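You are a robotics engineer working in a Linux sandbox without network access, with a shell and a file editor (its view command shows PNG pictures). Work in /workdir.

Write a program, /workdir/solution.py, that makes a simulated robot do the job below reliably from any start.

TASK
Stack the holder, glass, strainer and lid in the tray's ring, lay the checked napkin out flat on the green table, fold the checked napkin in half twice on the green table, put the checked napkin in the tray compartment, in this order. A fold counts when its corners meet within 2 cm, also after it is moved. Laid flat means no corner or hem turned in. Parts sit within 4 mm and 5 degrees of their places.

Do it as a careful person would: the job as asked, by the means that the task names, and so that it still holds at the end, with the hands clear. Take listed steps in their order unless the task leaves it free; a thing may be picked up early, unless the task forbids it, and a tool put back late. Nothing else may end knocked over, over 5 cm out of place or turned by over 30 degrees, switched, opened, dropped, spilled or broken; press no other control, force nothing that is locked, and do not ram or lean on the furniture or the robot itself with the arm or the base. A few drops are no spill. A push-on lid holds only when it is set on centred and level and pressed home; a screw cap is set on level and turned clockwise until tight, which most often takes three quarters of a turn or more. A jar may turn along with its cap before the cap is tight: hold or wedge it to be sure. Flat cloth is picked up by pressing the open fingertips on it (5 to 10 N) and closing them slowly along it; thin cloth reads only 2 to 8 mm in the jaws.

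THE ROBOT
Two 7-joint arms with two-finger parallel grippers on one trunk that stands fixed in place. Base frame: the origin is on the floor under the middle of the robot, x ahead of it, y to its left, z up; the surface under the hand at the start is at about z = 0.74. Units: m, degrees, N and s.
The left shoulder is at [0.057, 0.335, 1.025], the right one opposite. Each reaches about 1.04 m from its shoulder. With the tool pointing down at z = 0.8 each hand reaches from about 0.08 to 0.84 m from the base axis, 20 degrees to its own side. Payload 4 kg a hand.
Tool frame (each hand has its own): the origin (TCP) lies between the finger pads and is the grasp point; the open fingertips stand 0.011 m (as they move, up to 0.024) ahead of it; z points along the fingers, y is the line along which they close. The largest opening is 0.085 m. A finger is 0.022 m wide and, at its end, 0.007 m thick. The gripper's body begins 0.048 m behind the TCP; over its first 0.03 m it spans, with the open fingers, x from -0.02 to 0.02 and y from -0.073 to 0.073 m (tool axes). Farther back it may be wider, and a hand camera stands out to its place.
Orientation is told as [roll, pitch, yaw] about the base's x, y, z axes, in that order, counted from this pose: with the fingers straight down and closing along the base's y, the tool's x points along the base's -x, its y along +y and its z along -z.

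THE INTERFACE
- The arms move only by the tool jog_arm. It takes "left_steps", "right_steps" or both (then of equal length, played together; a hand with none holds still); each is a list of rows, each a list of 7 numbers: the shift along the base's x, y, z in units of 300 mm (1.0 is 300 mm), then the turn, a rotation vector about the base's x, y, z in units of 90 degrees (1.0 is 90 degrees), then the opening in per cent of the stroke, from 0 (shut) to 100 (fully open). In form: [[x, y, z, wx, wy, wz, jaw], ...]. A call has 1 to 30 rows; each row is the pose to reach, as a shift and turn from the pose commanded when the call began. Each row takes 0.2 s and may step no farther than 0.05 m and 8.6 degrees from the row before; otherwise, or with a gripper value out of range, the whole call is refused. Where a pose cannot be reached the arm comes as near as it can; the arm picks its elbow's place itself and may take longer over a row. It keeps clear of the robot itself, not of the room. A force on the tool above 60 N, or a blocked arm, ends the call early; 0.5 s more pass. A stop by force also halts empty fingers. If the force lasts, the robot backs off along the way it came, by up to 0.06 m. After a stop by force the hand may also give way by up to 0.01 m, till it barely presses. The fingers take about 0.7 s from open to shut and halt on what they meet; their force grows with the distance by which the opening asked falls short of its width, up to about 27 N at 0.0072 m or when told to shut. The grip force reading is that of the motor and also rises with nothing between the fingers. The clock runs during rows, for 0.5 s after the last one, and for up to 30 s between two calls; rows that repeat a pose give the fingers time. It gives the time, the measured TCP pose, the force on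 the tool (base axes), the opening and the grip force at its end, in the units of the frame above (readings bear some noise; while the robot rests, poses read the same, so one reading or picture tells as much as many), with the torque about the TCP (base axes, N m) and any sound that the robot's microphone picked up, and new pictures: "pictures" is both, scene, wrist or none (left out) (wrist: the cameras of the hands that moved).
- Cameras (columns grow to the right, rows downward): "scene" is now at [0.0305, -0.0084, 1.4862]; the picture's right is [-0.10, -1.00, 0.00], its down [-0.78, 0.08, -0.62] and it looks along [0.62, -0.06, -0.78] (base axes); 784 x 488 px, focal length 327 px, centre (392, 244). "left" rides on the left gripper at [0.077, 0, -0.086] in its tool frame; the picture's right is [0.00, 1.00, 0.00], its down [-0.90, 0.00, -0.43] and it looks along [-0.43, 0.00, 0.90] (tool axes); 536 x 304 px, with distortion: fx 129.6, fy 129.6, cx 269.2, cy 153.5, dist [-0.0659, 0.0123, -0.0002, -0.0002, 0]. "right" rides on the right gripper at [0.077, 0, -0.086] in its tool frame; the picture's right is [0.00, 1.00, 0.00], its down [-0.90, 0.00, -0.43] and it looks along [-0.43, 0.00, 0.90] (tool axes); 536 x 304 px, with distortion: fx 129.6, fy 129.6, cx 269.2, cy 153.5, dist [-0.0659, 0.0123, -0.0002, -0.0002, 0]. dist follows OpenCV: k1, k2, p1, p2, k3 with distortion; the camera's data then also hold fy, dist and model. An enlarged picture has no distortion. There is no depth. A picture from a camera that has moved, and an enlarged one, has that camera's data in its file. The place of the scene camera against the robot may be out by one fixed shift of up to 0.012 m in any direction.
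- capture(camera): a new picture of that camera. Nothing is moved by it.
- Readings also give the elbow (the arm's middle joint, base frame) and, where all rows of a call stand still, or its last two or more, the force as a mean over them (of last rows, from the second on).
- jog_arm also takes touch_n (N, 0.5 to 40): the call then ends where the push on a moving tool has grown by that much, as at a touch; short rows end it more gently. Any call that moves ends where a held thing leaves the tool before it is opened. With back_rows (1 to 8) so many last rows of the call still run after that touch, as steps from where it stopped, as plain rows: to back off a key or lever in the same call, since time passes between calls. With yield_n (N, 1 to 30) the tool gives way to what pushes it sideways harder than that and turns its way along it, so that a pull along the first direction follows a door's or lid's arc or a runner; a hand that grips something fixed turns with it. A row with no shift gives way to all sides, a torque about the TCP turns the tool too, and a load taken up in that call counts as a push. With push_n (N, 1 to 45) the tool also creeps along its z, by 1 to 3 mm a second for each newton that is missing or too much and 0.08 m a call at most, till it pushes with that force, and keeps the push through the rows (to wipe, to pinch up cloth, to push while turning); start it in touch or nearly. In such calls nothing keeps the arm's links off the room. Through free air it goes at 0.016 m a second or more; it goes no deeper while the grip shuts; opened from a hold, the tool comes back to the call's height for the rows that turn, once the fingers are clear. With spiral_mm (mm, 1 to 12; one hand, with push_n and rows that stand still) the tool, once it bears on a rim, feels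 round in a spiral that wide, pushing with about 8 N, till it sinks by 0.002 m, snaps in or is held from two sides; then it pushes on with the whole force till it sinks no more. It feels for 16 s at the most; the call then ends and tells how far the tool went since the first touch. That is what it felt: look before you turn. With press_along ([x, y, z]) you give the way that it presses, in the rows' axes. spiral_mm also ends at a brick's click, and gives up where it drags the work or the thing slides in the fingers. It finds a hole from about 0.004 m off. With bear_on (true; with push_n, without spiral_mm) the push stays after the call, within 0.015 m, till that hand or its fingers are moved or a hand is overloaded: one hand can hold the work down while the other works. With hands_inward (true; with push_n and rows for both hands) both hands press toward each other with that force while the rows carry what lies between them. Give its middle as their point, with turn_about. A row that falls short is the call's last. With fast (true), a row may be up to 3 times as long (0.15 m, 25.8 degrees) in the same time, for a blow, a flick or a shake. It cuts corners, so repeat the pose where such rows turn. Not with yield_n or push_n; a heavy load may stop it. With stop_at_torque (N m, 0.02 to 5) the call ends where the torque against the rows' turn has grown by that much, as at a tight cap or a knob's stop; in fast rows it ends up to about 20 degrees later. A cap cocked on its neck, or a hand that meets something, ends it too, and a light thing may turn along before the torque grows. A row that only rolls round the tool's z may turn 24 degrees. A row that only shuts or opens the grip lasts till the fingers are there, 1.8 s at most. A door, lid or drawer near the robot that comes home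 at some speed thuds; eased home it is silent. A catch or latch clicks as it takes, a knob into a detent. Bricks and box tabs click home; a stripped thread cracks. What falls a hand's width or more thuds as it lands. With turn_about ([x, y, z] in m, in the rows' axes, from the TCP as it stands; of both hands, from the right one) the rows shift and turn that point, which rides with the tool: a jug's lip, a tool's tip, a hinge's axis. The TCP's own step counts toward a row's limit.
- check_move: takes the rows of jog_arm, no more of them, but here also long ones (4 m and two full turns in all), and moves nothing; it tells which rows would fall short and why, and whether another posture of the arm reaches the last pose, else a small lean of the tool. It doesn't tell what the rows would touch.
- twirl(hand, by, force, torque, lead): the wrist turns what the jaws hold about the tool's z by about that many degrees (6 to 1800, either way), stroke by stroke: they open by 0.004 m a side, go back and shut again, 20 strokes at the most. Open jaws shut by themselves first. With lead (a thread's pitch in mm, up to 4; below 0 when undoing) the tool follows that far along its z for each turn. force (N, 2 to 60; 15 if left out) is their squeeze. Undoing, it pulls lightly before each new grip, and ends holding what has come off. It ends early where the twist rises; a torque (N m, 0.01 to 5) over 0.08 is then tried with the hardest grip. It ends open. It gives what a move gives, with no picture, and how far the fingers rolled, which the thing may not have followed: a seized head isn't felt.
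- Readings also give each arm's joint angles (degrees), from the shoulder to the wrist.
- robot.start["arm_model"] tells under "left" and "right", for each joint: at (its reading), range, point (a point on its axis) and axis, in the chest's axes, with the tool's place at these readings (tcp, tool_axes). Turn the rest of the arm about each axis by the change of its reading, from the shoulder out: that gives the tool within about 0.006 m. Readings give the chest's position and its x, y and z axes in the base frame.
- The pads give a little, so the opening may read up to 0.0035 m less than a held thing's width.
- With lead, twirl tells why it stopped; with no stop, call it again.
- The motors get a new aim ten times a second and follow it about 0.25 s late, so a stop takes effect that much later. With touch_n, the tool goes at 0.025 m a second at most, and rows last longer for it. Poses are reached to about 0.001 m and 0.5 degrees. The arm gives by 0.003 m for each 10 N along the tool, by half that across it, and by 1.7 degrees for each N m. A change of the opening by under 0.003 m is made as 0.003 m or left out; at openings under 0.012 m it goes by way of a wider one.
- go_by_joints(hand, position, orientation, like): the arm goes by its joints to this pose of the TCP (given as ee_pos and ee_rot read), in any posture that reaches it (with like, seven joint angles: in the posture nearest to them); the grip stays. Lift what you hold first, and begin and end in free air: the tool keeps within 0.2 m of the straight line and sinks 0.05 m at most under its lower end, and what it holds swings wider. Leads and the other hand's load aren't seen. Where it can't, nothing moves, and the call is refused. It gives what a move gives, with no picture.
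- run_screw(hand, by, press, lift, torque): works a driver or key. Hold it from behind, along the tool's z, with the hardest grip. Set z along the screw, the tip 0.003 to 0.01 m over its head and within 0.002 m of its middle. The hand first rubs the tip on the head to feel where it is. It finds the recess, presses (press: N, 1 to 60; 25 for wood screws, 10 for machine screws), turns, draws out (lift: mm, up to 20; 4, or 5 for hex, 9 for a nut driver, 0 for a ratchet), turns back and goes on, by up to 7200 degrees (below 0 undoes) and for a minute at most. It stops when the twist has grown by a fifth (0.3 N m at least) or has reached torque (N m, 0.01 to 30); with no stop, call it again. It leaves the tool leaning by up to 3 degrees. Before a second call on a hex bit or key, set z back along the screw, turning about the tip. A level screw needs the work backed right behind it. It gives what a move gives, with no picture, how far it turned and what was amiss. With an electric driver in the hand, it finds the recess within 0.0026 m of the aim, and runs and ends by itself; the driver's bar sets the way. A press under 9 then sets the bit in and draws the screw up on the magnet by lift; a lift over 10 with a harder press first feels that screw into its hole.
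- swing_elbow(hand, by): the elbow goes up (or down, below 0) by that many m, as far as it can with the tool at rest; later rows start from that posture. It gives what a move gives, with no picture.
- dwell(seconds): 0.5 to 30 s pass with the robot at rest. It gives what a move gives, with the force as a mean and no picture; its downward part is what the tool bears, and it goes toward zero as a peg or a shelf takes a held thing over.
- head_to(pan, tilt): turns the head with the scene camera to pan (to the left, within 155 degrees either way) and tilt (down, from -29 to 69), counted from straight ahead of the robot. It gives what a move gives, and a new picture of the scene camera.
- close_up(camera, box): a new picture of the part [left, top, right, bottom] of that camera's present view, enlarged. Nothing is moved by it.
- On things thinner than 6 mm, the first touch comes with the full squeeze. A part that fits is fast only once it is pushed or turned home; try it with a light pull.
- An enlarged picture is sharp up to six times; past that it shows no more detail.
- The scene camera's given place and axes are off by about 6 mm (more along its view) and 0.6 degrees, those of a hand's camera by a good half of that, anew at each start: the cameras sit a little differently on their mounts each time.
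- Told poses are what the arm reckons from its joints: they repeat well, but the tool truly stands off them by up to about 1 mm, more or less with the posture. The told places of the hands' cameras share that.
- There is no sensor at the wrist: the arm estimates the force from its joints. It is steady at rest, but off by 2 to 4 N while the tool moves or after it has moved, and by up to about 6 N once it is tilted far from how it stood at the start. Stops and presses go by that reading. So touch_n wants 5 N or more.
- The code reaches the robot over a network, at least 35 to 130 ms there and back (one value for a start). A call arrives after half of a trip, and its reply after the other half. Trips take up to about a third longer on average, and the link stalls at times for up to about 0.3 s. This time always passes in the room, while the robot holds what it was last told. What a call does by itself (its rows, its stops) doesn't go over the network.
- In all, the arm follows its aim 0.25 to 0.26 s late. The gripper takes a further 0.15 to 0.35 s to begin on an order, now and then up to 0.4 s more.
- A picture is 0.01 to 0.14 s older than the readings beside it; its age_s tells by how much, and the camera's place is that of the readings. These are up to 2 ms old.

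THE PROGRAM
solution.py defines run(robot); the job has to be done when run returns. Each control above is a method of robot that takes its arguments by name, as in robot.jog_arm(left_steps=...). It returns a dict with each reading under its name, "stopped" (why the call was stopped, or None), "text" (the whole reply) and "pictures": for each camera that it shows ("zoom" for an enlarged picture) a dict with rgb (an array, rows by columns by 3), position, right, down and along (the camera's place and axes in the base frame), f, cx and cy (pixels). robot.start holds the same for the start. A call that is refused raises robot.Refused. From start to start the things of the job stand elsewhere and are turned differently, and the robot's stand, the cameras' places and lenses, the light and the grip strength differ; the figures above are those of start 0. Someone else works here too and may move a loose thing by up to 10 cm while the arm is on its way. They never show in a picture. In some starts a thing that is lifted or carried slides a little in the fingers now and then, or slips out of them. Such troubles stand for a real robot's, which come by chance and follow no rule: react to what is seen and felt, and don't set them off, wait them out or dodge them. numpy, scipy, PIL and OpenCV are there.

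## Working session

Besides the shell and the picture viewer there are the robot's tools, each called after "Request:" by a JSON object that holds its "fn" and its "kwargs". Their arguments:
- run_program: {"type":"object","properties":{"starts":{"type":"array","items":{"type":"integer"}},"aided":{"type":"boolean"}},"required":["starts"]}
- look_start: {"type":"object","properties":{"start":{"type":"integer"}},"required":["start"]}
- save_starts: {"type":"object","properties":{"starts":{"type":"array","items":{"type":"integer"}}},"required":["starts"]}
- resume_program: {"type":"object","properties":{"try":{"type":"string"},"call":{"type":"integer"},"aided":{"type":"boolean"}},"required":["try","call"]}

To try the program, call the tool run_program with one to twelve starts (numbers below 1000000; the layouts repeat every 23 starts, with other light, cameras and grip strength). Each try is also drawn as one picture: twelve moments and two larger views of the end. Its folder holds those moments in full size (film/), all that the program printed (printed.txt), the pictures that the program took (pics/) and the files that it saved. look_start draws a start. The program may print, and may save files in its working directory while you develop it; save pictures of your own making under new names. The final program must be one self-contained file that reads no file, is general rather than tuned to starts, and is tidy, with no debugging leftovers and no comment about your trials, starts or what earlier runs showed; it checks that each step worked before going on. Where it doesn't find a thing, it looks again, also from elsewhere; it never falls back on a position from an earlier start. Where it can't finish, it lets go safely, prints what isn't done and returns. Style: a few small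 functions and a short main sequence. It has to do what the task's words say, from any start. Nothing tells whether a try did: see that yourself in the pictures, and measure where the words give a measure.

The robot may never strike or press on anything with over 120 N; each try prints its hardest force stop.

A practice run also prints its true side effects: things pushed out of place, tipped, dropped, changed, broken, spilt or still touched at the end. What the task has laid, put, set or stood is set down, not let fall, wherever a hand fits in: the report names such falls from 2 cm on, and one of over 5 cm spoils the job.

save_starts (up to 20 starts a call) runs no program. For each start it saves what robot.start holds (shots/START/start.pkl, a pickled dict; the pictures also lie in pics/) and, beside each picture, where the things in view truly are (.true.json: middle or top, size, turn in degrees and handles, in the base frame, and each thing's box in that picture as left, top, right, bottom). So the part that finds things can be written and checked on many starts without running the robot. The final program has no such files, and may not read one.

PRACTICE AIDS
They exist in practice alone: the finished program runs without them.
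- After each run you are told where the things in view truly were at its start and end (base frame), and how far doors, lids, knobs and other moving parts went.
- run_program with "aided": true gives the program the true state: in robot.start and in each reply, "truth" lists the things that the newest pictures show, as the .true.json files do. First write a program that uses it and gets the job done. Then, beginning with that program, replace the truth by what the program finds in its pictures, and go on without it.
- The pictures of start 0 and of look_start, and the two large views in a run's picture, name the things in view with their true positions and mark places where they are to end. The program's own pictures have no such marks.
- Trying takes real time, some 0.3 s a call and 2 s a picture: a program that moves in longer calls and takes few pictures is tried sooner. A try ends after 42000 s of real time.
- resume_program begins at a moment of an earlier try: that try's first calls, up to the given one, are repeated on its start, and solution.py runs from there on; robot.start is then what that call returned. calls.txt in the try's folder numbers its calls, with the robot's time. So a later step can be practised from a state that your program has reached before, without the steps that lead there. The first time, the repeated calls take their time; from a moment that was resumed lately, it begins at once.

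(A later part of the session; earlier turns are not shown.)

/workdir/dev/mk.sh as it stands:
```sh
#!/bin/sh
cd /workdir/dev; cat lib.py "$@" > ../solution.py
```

```bash
cd /workdir/src; ls -la; wc -l *.py; cat mk.sh; cat core.py
```

```text
total 168
drwxr-xr-x 3 agent agent  4096 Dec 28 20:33 .
drwxr-xr-x 8 agent agent  4096 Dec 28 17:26 ..
-rw-r--r-- 1 agent agent  8034 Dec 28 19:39 core.py
-rw-r--r-- 1 agent agent  4044 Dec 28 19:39 dbg.py
-rw-r--r-- 1 agent agent   941 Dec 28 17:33 dd.py
-rw-r--r-- 1 agent agent 10471 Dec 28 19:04 fold.py
-rw-r--r-- 1 agent agent   266 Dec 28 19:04 lg.py
-rwxr-xr-x 1 agent agent   125 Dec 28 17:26 mk.sh
-rw-r--r-- 1 agent agent   793 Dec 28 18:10 n7.py
-rw-r--r-- 1 agent agent   838 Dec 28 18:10 n8.py
-rw-r--r-- 1 agent agent  5076 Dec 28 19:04 napkin.py
drwxr-xr-x 2 agent agent  4096 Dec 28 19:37 old
-rw-r--r-- 1 agent agent 11192 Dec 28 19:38 parts.py
-rwxr-xr-x 1 agent agent   182 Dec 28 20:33 pp.sh
-rw-r--r-- 1 agent agent  9356 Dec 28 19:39 see.py
-rw-r--r-- 1 agent agent 14461 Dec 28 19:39 stack.py
-rw-r--r-- 1 agent agent   827 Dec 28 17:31 t0.py
-rw-r--r-- 1 agent agent   860 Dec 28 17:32 t1.py
-rw-r--r-- 1 agent agent   836 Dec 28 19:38 t10.py
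-rw-r--r-- 1 agent agent   562 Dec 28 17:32 t2.py
-rw-r--r-- 1 agent agent  2348 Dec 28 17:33 t3.py
-rw-r--r-- 1 agent agent  1452 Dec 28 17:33 t4.py
-rw-r--r-- 1 agent agent  1422 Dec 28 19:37 t5.py
-rw-r--r-- 1 agent agent   721 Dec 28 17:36 t6.py
-rw-r--r-- 1 agent agent   361 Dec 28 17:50 t7.py
-rw-r--r-- 1 agent agent  2255 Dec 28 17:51 t8.py
-rw-r--r-- 1 agent agent   887 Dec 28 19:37 t9.py
-rw-r--r-- 1 agent agent  2304 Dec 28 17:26 x1.py
-rw-r--r-- 1 agent agent   333 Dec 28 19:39 x2.py
-rw-r--r-- 1 agent agent   377 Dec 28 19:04 x3.py
-rw-r--r-- 1 agent agent   272 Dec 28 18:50 x4.py
  207 core.py
   52 dbg.py
   16 dd.py
  194 fold.py
    4 lg.py
   13 n7.py
   12 n8.py
  103 napkin.py
  194 parts.py
  202 see.py
  291 stack.py
   17 t0.py
   15 t1.py
   10 t10.py
   10 t2.py
   33 t3.py
   19 t4.py
   20 t5.py
   12 t6.py
    7 t7.py
   33 t8.py
   13 t9.py
   37 x1.py
    9 x2.py
    8 x3.py
    7 x4.py
 1538 total
#!/bin/sh
cd /workdir/src; cat "$@" > ../solution.py; python3 -c "import ast;ast.parse(open('/workdir/solution.py').read())"
import cv2
import numpy as np
from scipy.optimize import least_squares
from scipy.spatial.transform import Rotation

HANDS = ("left", "right")
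UP = np.array([0.0, 0.0, 1.0])
TABLE = 0.74
STROKE = 0.085
SHOULDER = {"left": np.array([0.057, 0.335, 1.025]), "right": np.array([0.057, -0.335, 1.025])}
FINGERS_DOWN = np.diag([-1.0, 1.0, -1.0])


class Trouble(Exception):
    """A step did not work out."""


# ---------------------------------------------------------------- geometry

def norm(v):
    return np.linalg.norm(v, axis=-1)


def unit(v):
    v = np.asarray(v, float)
    return v / (norm(v)[..., None] + 1e-12)


def level(v):
    return np.asarray(v, float) * [1, 1, 0]


def heading(v):
    return np.degrees(np.arctan2(v[1], v[0]))


def towards(degrees):
    return np.array([np.cos(np.radians(degrees)), np.sin(np.radians(degrees)), 0.0])


def leftward(way):
    return np.cross(UP, way)


def turn(axis, degrees):
    return Rotation.from_rotvec(unit(axis) * np.radians(degrees)).as_matrix()


def angle(a, b):
    return np.degrees(np.arccos(np.clip(unit(a) @ unit(b), -1, 1)))


def tool(yaw, pitch=0.0):
    """Tool axes: fingers down, turned by yaw, leaning to the camera's side by pitch."""
    return turn(UP, yaw) @ FINGERS_DOWN @ turn([0, 1, 0], pitch)


def bearing(hand, point):
    return heading(point - SHOULDER[hand])


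def wrap(degrees):
    return (degrees + 180) % 360 - 180


def align(a, b):
    """The smallest turn that takes direction a to direction b."""
    return turn(np.cross(a, b), angle(a, b))


def yaw_of(axes):
    return heading(-(align(axes[:, 2], -UP) @ axes)[:, 0])


def twist(hand, position, axes):
    """About how far the last joint stands from the middle of its range."""
    return wrap(bearing(hand, position) - 180 - yaw_of(axes))


def stretch(hand, position, axes):
    """Distance from shoulder to wrist."""
    return norm(position - 0.3095 * axes[:, 2] - SHOULDER[hand])


def reachable(hand, position, axes):
    return 0.255 < stretch(hand, position, axes) < 0.712 and abs(twist(hand, position, axes)) < 150


def fingertips(width):
    """How far the fingertips stand ahead of the TCP at this opening."""
    return 0.0245 - 0.0135 * (width / STROKE) ** 2.2


TIP = fingertips(0)


def within_reach(hand, tip, axes, hinge=None):
    """These axes, leaning away from the shoulder as far as it takes to get the shut fingertips to tip."""
    hinge = -leftward(level(tip - SHOULDER[hand])) if hinge is None else hinge
    for lean in range(0, 56):
        leaning = turn(hinge, lean) @ axes
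        if stretch(hand, tip - TIP * leaning[:, 2], leaning) < 0.703:
            return leaning
    return axes


def aloft(hand, point, axes, height):
    """The pose that has the fingertips at this height over point."""
    tip = level(point) + UP * height
    axes = within_reach(hand, tip, axes)
    return tip - TIP * axes[:, 2], axes


# ---------------------------------------------------------------- arms

class Arms:
    """Moves the hands along straight lines and keeps the newest readings."""

    def __init__(self, robot):
        self.robot = robot
        self.state = robot.start
        self.jaw = {h: min(100.0, 100 * self.width(h) / STROKE) for h in HANDS}

    def pose(self, hand):
        axes = Rotation.from_euler("xyz", self.state[hand + "_ee_rot"], degrees=True).as_matrix()
        return np.array(self.state[hand + "_ee_pos"], float), axes @ FINGERS_DOWN

    def width(self, hand):
        return self.state[hand + "_gripper_width"]

    def wait(self, seconds):
        self.state = self.robot.dwell(seconds=seconds)

    def rows(self, paths, step, swing):
        """Cuts paths of (position, axes, jaw) into rows; None keeps a value."""
        now = {h: (*self.pose(h), self.jaw[h]) for h in paths}
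        rows = {h: [] for h in paths}
        for points in zip(*paths.values()):
            goal = {h: [old if new is None else new for old, new in zip(now[h], (*p, None, None, None))]
                    for h, p in zip(paths, points)}
            spin = {h: Rotation.from_matrix(goal[h][1] @ now[h][1].T).as_rotvec() for h in paths}
            need = max(max(norm(goal[h][0] - now[h][0]) / step, np.degrees(norm(spin[h])) / swing) for h in paths)
            count = max(1, int(np.ceil(need - 1e-6)))
            for h in paths:
                (p, axes, jaw), (p1, _, jaw1) = now[h], goal[h]
                rows[h] += [(p + t * (p1 - p), Rotation.from_rotvec(t * spin[h]).as_matrix() @ axes, jaw + t * (jaw1 - jaw))
                            for t in np.arange(1, count + 1) / count]
            now = goal
        return rows

    def go(self, paths, step=0.045, swing=8.0, **options):
        """Plays the paths of one or both hands together; tells why it stopped early, if it did."""
        rows = self.rows(paths, step, swing)
        while any(rows.values()):
            steps = {}
            for h in rows:
                p0, axes0 = self.pose(h)
                steps[h] = np.array([[*(p - p0) / 0.3, *Rotation.from_matrix(axes @ axes0.T).as_rotvec() / (np.pi / 2),
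                                      np.clip(jaw, 0, 100)] for p, axes, jaw in rows[h][:30]])
            count = min(int(np.cumprod(norm(s[:, 3:6]) < 1.75).sum()) for s in steps.values())
            self.state = self.robot.jog_arm(**{h + "_steps": s[:count].tolist() for h, s in steps.items()}, **options)
            for h in rows:
                self.jaw[h] = rows[h][count - 1][2]
                rows[h] = rows[h][count:]
            if self.state["stopped"]:
                return self.state["stopped"]
        return None

    def move(self, hand, position=None, axes=None, jaw=None, **options):
        return self.go({hand: [(position, axes, jaw)]}, **options)

    def arrived(self, hand, position, axes):
        p, now = self.pose(hand)
        return norm(p - position) < 0.005 and Rotation.from_matrix(axes @ now.T).magnitude() < 0.05

    def route(self, hand, position, axes, jaw):
        """A straight path that turns the hand the way round that its last joint allows."""
        p0, axes0 = self.pose(hand)
        joint = self.state[hand + "_joint angles"][6] * (1 if hand == "left" else -1)
        twist0 = joint + wrap(twist(hand, p0, axes0) - joint)
        spin = wrap(bearing(hand, position) - bearing(hand, p0)) - twist(hand, position, axes) + twist0
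        lean0, lean1 = (Rotation.from_matrix(align(-UP, a[:, 2])).as_rotvec() for a in (axes0, axes))
        count = int(max(norm(position - p0) / 0.044, (abs(spin) + np.degrees(norm(lean1 - lean0))) / 7.9)) + 1
        return [(p0 + t * (position - p0),
                 Rotation.from_rotvec(lean0 + t * (lean1 - lean0)).as_matrix() @ tool(yaw_of(axes0) + t * spin), jaw)
                for t in np.arange(1, count + 1) / count]

    def travel(self, goals, jaw=None):
        """Takes hands through free air to their (position, axes)."""
        paths = {h: self.route(h, *goal, jaw) for h, goal in goals.items()}
        count = max(map(len, paths.values()))
        self.go({h: path + path[-1:] * (count - len(path)) for h, path in paths.items()})
        for hand, (position, axes) in goals.items():
            if not self.arrived(hand, position, axes):
                self.go({hand: self.route(hand, position, axes, jaw)})
            if not self.arrived(hand, position, axes):
                self.change_posture(hand, position, axes)

    def change_posture(self, hand, position, axes):
        side = 1 if hand == "left" else -1
        like = [-side * bearing(hand, position), 35, 0, 80, 0, 65, side * twist(hand, position, axes)]
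        orientation = Rotation.from_matrix(axes @ FINGERS_DOWN).as_euler("xyz", degrees=True)
        try:
            self.state = self.robot.go_by_joints(hand=hand, position=position.tolist(),
                                                 orientation=orientation.tolist(), like=[float(q) for q in like])
        except self.robot.Refused:
            raise Trouble(f"the {hand} hand cannot get where it is needed") from None
```

```bash
cd /workdir/src; cat see.py parts.py
```

```text
# ---------------------------------------------------------------- cameras

CAMERAS = ("scene", *HANDS)


class View:
    """A picture with its camera. Colours are scaled so that the table reads (1, 1, 1)."""

    def __init__(self, picture, green, fix=np.zeros(6)):
        image = cv2.GaussianBlur((picture["rgb"].astype(np.float32) + 3) / np.float32(green), (0, 0), 0.7)
        table = image[(np.abs(redness(image)) < 0.07) & (np.abs(blueness(image)) < 0.07)]
        self.image = image / (np.median(table[:, 1]) if len(table) > 500 else np.float32(1))
        self.told = np.array(picture["position"]), np.array([picture[k] for k in ("right", "down", "along")]).T
        self.f, self.middle = picture["f"], np.array([picture["cx"], picture["cy"]])
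        self.correct(fix)

    def correct(self, fix):
        """Applies the error of the camera's mount: a shift and a turn in its own axes."""
        position, axes = self.told
        self.position = position + axes @ fix[:3]
        self.axes = axes @ Rotation.from_rotvec(fix[3:]).as_matrix()

    def scale(self, point):
        """Pixels to a metre at this point."""
        return self.f / norm(point - self.position)

    def project(self, points):
        q = (points - self.position) @ self.axes
        return self.middle + self.f * q[..., :2] / np.maximum(q[..., 2:], 1e-3)

    def onto(self, pixels, z):
        q = (pixels - self.middle) / self.f
        rays = q @ self.axes[:, :2].T + self.axes[:, 2]
        return self.position + rays * (z - self.position[2]) / rays[..., 2:]

    def sample(self, pixels, image=None):
        """Colours at these pixels; NaN outside the picture."""
        image = self.image if image is None else image
        flat = np.float32(pixels).reshape(-1, 2)
        grid = np.resize(flat, (len(flat) // 1024 + 1, 1024, 2))
        values = cv2.remap(image, grid, None, cv2.INTER_LINEAR, borderValue=(np.nan,) * 4)
        return values.reshape(-1, *image.shape[2:])[:len(flat)].reshape(pixels.shape[:-1] + image.shape[2:])

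    def across(self, points, tangents):
        """Pixels of points on a line, and the line's normals in the picture."""
        pixels = self.project(points)
        along = unit(self.project(points + 1e-4 * tangents) - pixels)
        return pixels, np.stack([-along[..., 1], along[..., 0]], -1)


class Eyes:
    """Takes enlarged pictures with the scene camera and the hands' cameras."""

    def __init__(self, robot, arms):
        self.robot, self.arms = robot, arms
        self.raw = dict(robot.start["pictures"])
        self.poses = {h: arms.pose(h) for h in HANDS}
        self.green = dict.fromkeys(CAMERAS)
        self.fix = dict.fromkeys(CAMERAS, np.zeros(6))

    def picture(self, camera, point=None, half=None):
        """The whole view, or the part that shows half (m) to every side of point."""
        raw = self.raw[camera]
        size = np.array(raw["rgb"].shape[1::-1])
        middle, span = size / 2, size / 2
        if point is not None:
            if camera in HANDS:
                (p0, axes0), (p, axes) = self.poses[camera], self.arms.pose(camera)
                point = p0 + axes0 @ axes.T @ (point - p)
            view = View(raw, (1, 1, 1), self.fix[camera])
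            span = span * min(1, half * view.f / max(0.05, (point - view.position) @ view.axes[:, 2]) / span[1])
            middle = np.clip(view.project(point), span, size - span)
        box = [int(round(v)) for v in (*(middle - span), *(middle + span))]
        return self.robot.close_up(camera=camera, box=box)["pictures"]["zoom"]

    def look(self, camera, point=None, half=None):
        picture = self.picture(camera, point, half)
        if self.green[camera] is None:
            self.green[camera] = table_green(picture)
        return View(picture, self.green[camera], self.fix[camera])

    def both(self, point, half=0.075):
        return [self.look("scene", point, half + 0.025), self.look("left", point, half)]

    def turn_head(self, pan, tilt):
        self.arms.state = self.robot.head_to(pan=pan, tilt=tilt)
        self.raw["scene"] = self.arms.state["pictures"]["scene"]


def redness(colour):
    return np.log(colour[..., 0] / colour[..., 1])


def blueness(colour):
    return np.log(colour[..., 2] / colour[..., 1])


def table_green(picture):
    """The commonest colour at table height in front of the robot."""
    view = View(picture, (1, 1, 1))
    colours = view.sample(view.project(plan_grid(0.01)), picture["rgb"] + np.float32(3)).reshape(-1, 3)
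    colours = colours[(colours[:, 1] > 45) & (redness(colours) < 0.05) & (blueness(colours) < -0.05)]
    if len(colours) < 300:
        raise Trouble("the green table is not in view")
    return np.median(colours, 0)


def plan_grid(cell, z=TABLE, low=(0.25, -0.8), high=(1.05, 0.8)):
    x, y = np.meshgrid(np.arange(low[0], high[0], cell), np.arange(low[1], high[1], cell), indexing="ij")
    return np.stack([x, y, np.full_like(x, z)], -1)


def peak(profiles, offsets):
    """Where each profile is highest, between its samples, and how high."""
    profiles = np.nan_to_num(profiles)
    best = profiles[:, 1:-1].argmax(1) + 1
    a, b, c = (profiles[np.arange(len(best)), best + k] for k in (-1, 0, 1))
    shift = np.clip(0.5 * (a - c) / np.minimum(a - 2 * b + c, -1e-9), -1, 1)
    return offsets[best] + shift * (offsets[1] - offsets[0]), b


# ---------------------------------------------------------------- the tray

TRAY_SIZE = np.array([0.336, 0.236, 0.02])


def spot_tray(view):
    """Rough (x, y, yaw) of a wooden rectangle with green all round it."""
    cell = 0.005
    grid = plan_grid(cell, TABLE + 0.01)
    red = np.nan_to_num(redness(view.sample(view.project(grid))), nan=0.3)
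    wood, green = np.float32(np.abs(red - 0.52) < 0.15), np.float32(np.abs(red) < 0.15)
    offsets = plan_grid(cell, 0, (-0.25, -0.25), (0.251, 0.251))
    best = 0, None
    for yaw in range(-90, 90, 3):
        out = (np.abs(offsets @ turn(UP, yaw)) - TRAY_SIZE / 2)[..., :2].max(-1)
        inside, around = np.float32((out < -0.005) & (out > -0.05)), np.float32((out > 0.008) & (out < 0.025))
        score = cv2.filter2D(wood, -1, inside / inside.sum()) * cv2.filter2D(green, -1, around / around.sum())
        if score.max() > best[0]:
            best = score.max(), np.array([*grid.reshape(-1, 3)[score.argmax(), :2], yaw])
    return best[1] if best[0] > 0.45 else None


def tray_outline(tray, view):
    """Points on the tray's outline as seen from this camera, in the tray's frame, with their outward directions."""
    eye = (view.position - [tray[0], tray[1], TABLE]) @ turn(UP, tray[2])
    points, outward = [], []
    for out in np.array([[1.0, 0, 0], [0, 1, 0], [-1, 0, 0], [0, -1, 0]]):
        side = np.cross(UP, out)
        reach, half = abs(out @ TRAY_SIZE) / 2, abs(side @ TRAY_SIZE) / 2 - 0.015
        height = 0 if eye @ out > reach else TRAY_SIZE[2]
        points += [out * reach + side * t + UP * height for t in np.linspace(-half, half, 40)]
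        outward += [out] * 40
    return np.array(points), np.array(outward)


def on_tray(tray, points):
    return points @ turn(UP, tray[2]).T + [tray[0], tray[1], TABLE]


def tray_edges(tray, view, reach):
    """Finds the step from wood to green within reach of the expected outline."""
    points, outward = tray_outline(tray, view)
    pixels, normals = view.across(on_tray(tray, points), np.cross(UP, outward) @ turn(UP, tray[2]).T)
    span = max(4.0, reach * view.scale(on_tray(tray, np.zeros(3))))
    offsets = np.arange(-span, span, 0.5)
    colour = view.sample(pixels[:, None] + normals[:, None] * offsets[:, None])
    beyond = view.sample(pixels[:, None] + normals[:, None] * (offsets[:, None] + 4))
    fall = -np.gradient(colour[..., 0] - colour[..., 1], axis=1) * (np.abs(redness(beyond)) < 0.17)
    offset, strength = peak(fall, offsets)
    good = strength > 0.02
    return points[good], (pixels + normals * offset[:, None])[good], normals[good]


def fit_tray(views, calibrate=False):
    """Fits the tray to the views of each camera and, if asked, the errors of the cameras' mounts with it."""
    cameras = list(views) if calibrate else []
    every = [view for group in views.values() for view in group]
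    guesses = [spot_tray(view) for view in every]
    if any(guess is None for guess in guesses):
        return None
    x = np.concatenate([guesses[-1], np.zeros(6 * len(cameras))])

    def misfit(x, edges):
        prior = []
        for camera, fix in zip(cameras, x[3:].reshape(-1, 6)):
            prior += list(fix / np.repeat((0.004, 0.006) if camera in HANDS else (0.012, 0.012), 3))
            for view in views[camera]:
                view.correct(fix)
        return np.concatenate([((view.project(on_tray(x, points)) - pixels) * normals).sum(1)
                               for view, (points, pixels, normals) in zip(every, edges)] + [prior])

    for reach in (0.018, 0.006, 0.003, 0.003):
        edges = [tray_edges(guess, view, reach) for guess, view in zip(guesses, every)]
        if min(len(e[0]) for e in edges) < 50:
            return None
        x = least_squares(misfit, x, args=(edges,), loss="soft_l1", x_scale="jac").x
        errors = np.abs(misfit(x, edges))
        guesses = [x] * len(every)
    return (x[:3], dict(zip(cameras, x[3:].reshape(-1, 6)))) if np.median(errors) < 0.6 else None


# ---------------------------------------------------------------- seeing the round parts

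BOARD = TABLE + 0.012
FLOOR = TABLE + 0.006
RIM, BELT, WALL, TINT = range(4)


class Shape:
    """A round part. Circles are (radius, height over its foot) in mm.

    Rims show all round from above and belts only on the camera's side; the wall runs straight between two circles.
    Along the circle cue it shows its colour: a range of (redness, blueness, brightness).
    """

    def __init__(self, name, hull, rims, cue, colour, belts=(), wall=None, **facts):
        self.name, self.hull, self.cue, self.colour = name, np.array(hull) / 1000, cue[1] / 1000, np.float32(colour)
        self.radius, self.height = self.hull.max(0)
        self.__dict__.update(facts)
        marks = [(r, h, a, RIM) for r, h in rims for a in range(0, 360, 10)]
        marks += [(r, h, a, BELT) for r, h in belts for a in range(-70, 71, 10)]
        marks += [(r, h, a, WALL) for r, h in (np.linspace(*wall, 7) if wall else ()) for a in (-88, 88)]
        marks += [(*cue, a, TINT) for a in range(0, 360, 20)]
        r, h, a, self.kind = np.array(marks, float).T
        cos, sin, wall = np.cos(np.radians(a)), np.sin(np.radians(a)), self.kind == WALL
        self.marks = np.float32([r * cos / 1000, r * sin / 1000, h / 1000, np.ones_like(r)]).T
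        self.tangents = np.float32([-sin * ~wall, cos * ~wall, wall, 0 * r]).T

    def lowest(self, axes):
        """Height of the lowest point over the middle of the foot, for these axes."""
        slant = np.sqrt(np.maximum(0, 1 - axes[..., 2:] ** 2))
        return (self.hull[:, 1] * axes[..., 2:] - self.hull[:, 0] * slant).min(-1)

    def tint(self, view):
        """How well each pixel has this part's colour, from 0 to 1."""
        values = np.dstack([redness(view.image), blueness(view.image), np.log(view.image[..., 1])])
        return np.clip(np.minimum(values - self.colour[:, 0], self.colour[:, 1] - values).min(2) / 0.06 + 0.5, 0, 1)


RING = Shape("ring", [(38, 0), (38, 6)], [(33.5, 6), (38, 6)], (36, 6), [(0.35, 0.8), (-0.6, -0.1), (-9, 9)])
HOLDER = Shape("holder", [(33, 0), (32, 48.5)], [(32, 48.5), (30.2, 47.5)], (14, 42), [(0.17, 0.45), (-0.17, 0.1), (-0.9, 0.15)],
               belts=[(33, 0.7), (33, 4.7), (31.5, 10)], wall=[(31.5, 13), (31.5, 44)],
               width=0.065, grip=0.035, depth=0.013, seat=0.0)
GLASS = Shape("glass", [(25, 0), (30.8, 85)], [(30.8, 84), (30.5, 78), (29.8, 64.2), (29.5, 58.7)], (29.6, 61.5),
              [(0.7, 9), (-0.25, 0.3), (-9, 9)], wall=[(26, 10), (30, 76)],
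              width=0.062, grip=0.080, depth=0.014, seat=0.0125)
STRAINER = Shape("strainer", [(19, 0), (32.5, 52), (29.3, 62)], [(29.3, 62), (25.8, 62)], (10, 30), [(0.05, 0.34), (-1.0, -0.3), (-9, 9)],
                 belts=[(32.5, 52.2)], width=0.065, grip=0.051, depth=0.005, seat=0.047)
LID = Shape("lid", [(23, 0), (29.3, 9), (7.8, 28)], [(29.3, 9), (7.8, 26.7)], (20, 12), [(-9, 0.15), (0.38, 9), (-9, 9)],
            belts=[(7.3, 14)], width=0.016, grip=0.024, depth=0.006, seat=0.1025)
PARTS = (HOLDER, GLASS, STRAINER, LID)
HANDLE = np.array([(34, 46), (42, 53), (49, 55), (56, 46), (55, 38), (46, 20), (34, 19)]) / 1000


class Sighting:
    """A part where it was seen."""

    def __init__(self, shape, foot, axis, score=1.0, handle=None):
        self.shape, self.foot, self.axis, self.score, self.handle = shape, foot, axis, score, handle
        self.top = foot + axis * shape.height
        self.middle = foot + axis * shape.height / 2

    def handle_gap(self, points):
        if self.handle is None:
            return 1.0
        return norm(points[:, None] - handle_points(self.foot, self.axis, self.handle)[::2]).min() - 0.003

    def gap(self, points):
        """Distance from the nearest of these points to the part."""
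        along = (points - self.middle) @ self.axis
        aside = norm(points - self.middle - along[:, None] * self.axis) - self.shape.radius
        return min(np.maximum(np.abs(along) - self.shape.height / 2, aside).min(), self.handle_gap(points))


def edge_field(view, near):
    """Which way the edges run at each pixel, as a doubled angle."""
    scale = view.scale(near)
    image = cv2.GaussianBlur(np.log(view.image), (0, 0), max(0.3, 0.0003 * scale))
    gx, gy = (cv2.Sobel(image, -1, *d) * np.float32(scale / 8000) for d in ((1, 0), (0, 1)))
    xx, yy, xy = (gx * gx).sum(2), (gy * gy).sum(2), (gx * gy).sum(2)
    return np.dstack([yy - xx, -2 * xy]) / ((xx + yy + 0.004) ** 0.8)[..., None]


def along_edges(found, tx, ty):
    return (found[..., 0] * (tx * tx - ty * ty) + found[..., 1] * 2 * tx * ty) / (tx * tx + ty * ty + 1e-9)


def agreement(shape, view, field, feet, axes):
    """How well the shape's edges and colour match the picture, for many poses at once."""
    foot, axis = np.float32((feet - view.position) @ view.axes), np.float32(axes @ view.axes)
    aside = (foot * axis).sum(1, keepdims=True) * axis - foot
    frame = np.stack([unit(aside), np.cross(axis, unit(aside)), axis, foot], 1).astype(np.float32)
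    p, t = shape.marks @ frame, shape.tangents @ frame
    flat = p[..., :2] / p[..., 2:]
    found = np.nan_to_num(view.sample(view.middle + view.f * flat, field))
    match = along_edges(found, t[..., 0] - flat[..., 0] * t[..., 2], t[..., 1] - flat[..., 1] * t[..., 2])
    hidden = (norm(aside) < shape.radius + 0.015)[:, None] & (shape.kind != RIM)
    edges = np.where(hidden, 0.4 * match[:, shape.kind == RIM].mean(1, keepdims=True), match)
    return 0.8 * edges[:, shape.kind != TINT].mean(1) + 0.2 * found[:, shape.kind == TINT, 2].mean(1)


def refine(shape, views, feet, axes, cost, shift=np.eye(3), swivel=np.eye(3)):
    """Searches on from the given poses for the best match less cost. Rows of shift and swivel scale its steps."""
    random = np.random.default_rng(0)
    middle, near = shape.height * 0.75, feet.mean(0)
    sharp = [np.dstack([edge_field(view, near), shape.tint(view)]) for view in views]
    for blur, keep, rounds in ((0.002, 400, 3), (0.001, 100, 5), (0.0005, 20, 6)):
        fields = [cv2.GaussianBlur(field, (0, 0), blur * view.scale(near)) for view, field in zip(views, sharp)]
        for k in range(rounds):
            score = np.concatenate([np.mean([agreement(shape, view, field, feet[i:i + 2000], axes[i:i + 2000])
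                                             for view, field in zip(views, fields)], 0) for i in range(0, len(feet), 2000)])
            best = np.argsort(cost(feet, axes) - score)[:keep]
            part = Sighting(shape, feet[best[0]], axes[best[0]], score[best[0]])
            parents = np.resize(best, 2000)
            stride = blur * 0.7 ** k * (np.arange(2000) >= len(best))[:, None]
            centres = feet[parents] + middle * axes[parents] + stride * random.normal(size=(2000, len(shift))) @ shift
            spin = stride / shape.radius * random.normal(size=(2000, len(swivel))) @ swivel
            axes = unit(axes[parents] + np.cross(spin, axes[parents]))
            feet = centres - middle * axes
    if shape is HOLDER:
        part.handle = handle_way(views, part.foot, part.axis)
    return part


def handle_points(foot, axis, way):
    line = np.vstack([np.linspace(a, b, 4, endpoint=False) for a, b in zip(HANDLE, HANDLE[1:])])
    return foot + line @ np.array([way, axis])


def handle_way(views, foot, axis):
    """The direction in which the holder's handle stands off."""
    ways = np.array([align(UP, axis) @ towards(a) for a in range(0, 360, 3)])
    points = np.array([handle_points(foot, axis, way) for way in ways])
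    score = 0
    for view in views:
        pixels, normals = view.across(points, unit(np.gradient(points, axis=1)))
        field = cv2.GaussianBlur(edge_field(view, foot), (0, 0), 0.002 * view.scale(foot))
        score = score + along_edges(np.nan_to_num(view.sample(pixels, field)), normals[..., 1], -normals[..., 0]).mean(1)
    return ways[score.argmax()]


def scattered(part, shift, swivel, count=6000):
    """Poses about that of part. Rows of shift (m) and swivel (rad) give the scatter."""
    random = np.random.default_rng(1)
    axes = unit(part.axis + np.cross(random.normal(size=(count, len(swivel))) @ swivel, part.axis))
    return part.foot + part.shape.height * 0.75 * (part.axis - axes) + random.normal(size=(count, 3)) @ shift, axes


def measure(part, views, shift, swivel):
    """Where a part is that is expected at a pose, give or take the rows of shift (m) and swivel (rad)."""
    def cost(feet, axes):
        moved = feet - part.foot + part.shape.height * 0.75 * (axes - part.axis)
        return 0.005 * (norm(moved @ np.linalg.pinv(shift)) ** 2 + norm(np.cross(part.axis, axes) @ np.linalg.pinv(swivel)) ** 2)

    steps = [rows / np.maximum(norm(rows)[:, None], full) for rows, full in ((shift, 0.002), (swivel, 0.05))]
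    return refine(part.shape, views, *scattered(part, shift, swivel), cost, *steps)


def colour_spots(shape, view, region, count):
    """The pixels about which most of the part's colour shows, among those over the region (a grid of points)."""
    pixels = view.project(region + UP * shape.cue)
    amount = cv2.GaussianBlur(shape.tint(view), (0, 0), 0.8 * shape.radius * view.scale(region.mean((0, 1))))
    amount = np.nan_to_num(view.sample(pixels, amount))
    peaks = (amount >= cv2.dilate(amount, np.ones((7, 7)))) & (amount > 0.01)
    return pixels[peaks][np.argsort(-amount[peaks])[:count]]


def resting_poses(shape, view, pixel, reach=0.018):
    """Poses in which the part stands, leans or lies with its colour near this pixel."""
    axes = np.array([turn(towards(way), tilt) @ UP for tilt in (0, 8, 16, 24, 32, 87)
                     for way in np.linspace(0, 360, max(1, int(48 * np.sin(np.radians(tilt)))), endpoint=False)])
    heights, axes = np.append(TABLE - shape.lowest(axes), [FLOOR, BOARD]), np.vstack([axes, UP, UP])
    feet = view.onto(pixel, (heights + shape.cue * axes[:, 2])[:, None]) - shape.cue * axes
    shifts = plan_grid(0.003, 0, (-reach, -reach), (reach, reach)).reshape(-1, 3)
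    shifts = shifts[norm(shifts) <= reach]
    return (feet[:, None] + shifts).reshape(-1, 3), np.repeat(axes, len(shifts), 0)


def spot(shape, views, around, half, last=None, others=()):
    """The best match for a part at rest within half (m) of around, or where it was last; clear of the others."""
    region = plan_grid(0.005, TABLE, around[:2] - half, around[:2] + half)
    poses = [resting_poses(shape, view, pixel) for view in views for pixel in colour_spots(shape, view, region, 2 if last else 3)]
    poses += [scattered(last, 0.004 * np.eye(3), 0.15 * np.eye(3))] if last else []
    if not poses:
        return Sighting(shape, around, UP, 0.0)
    highest = max(BOARD, last.foot[2] + shape.lowest(last.axis)) if last else BOARD

    def cost(feet, axes):
        low, middles = feet[:, 2] + shape.lowest(axes), feet + axes * shape.height / 2
        crowded = sum(norm(level(middles - other.middle)) < 0.04 for other in others)
        return 10 * np.maximum(0, np.maximum(TABLE - low, low - highest) - 0.001) + 0.3 * np.minimum(norm(level(axes)), 0.07) + crowded

    return refine(shape, views, *map(np.vstack, zip(*poses)), cost)
```

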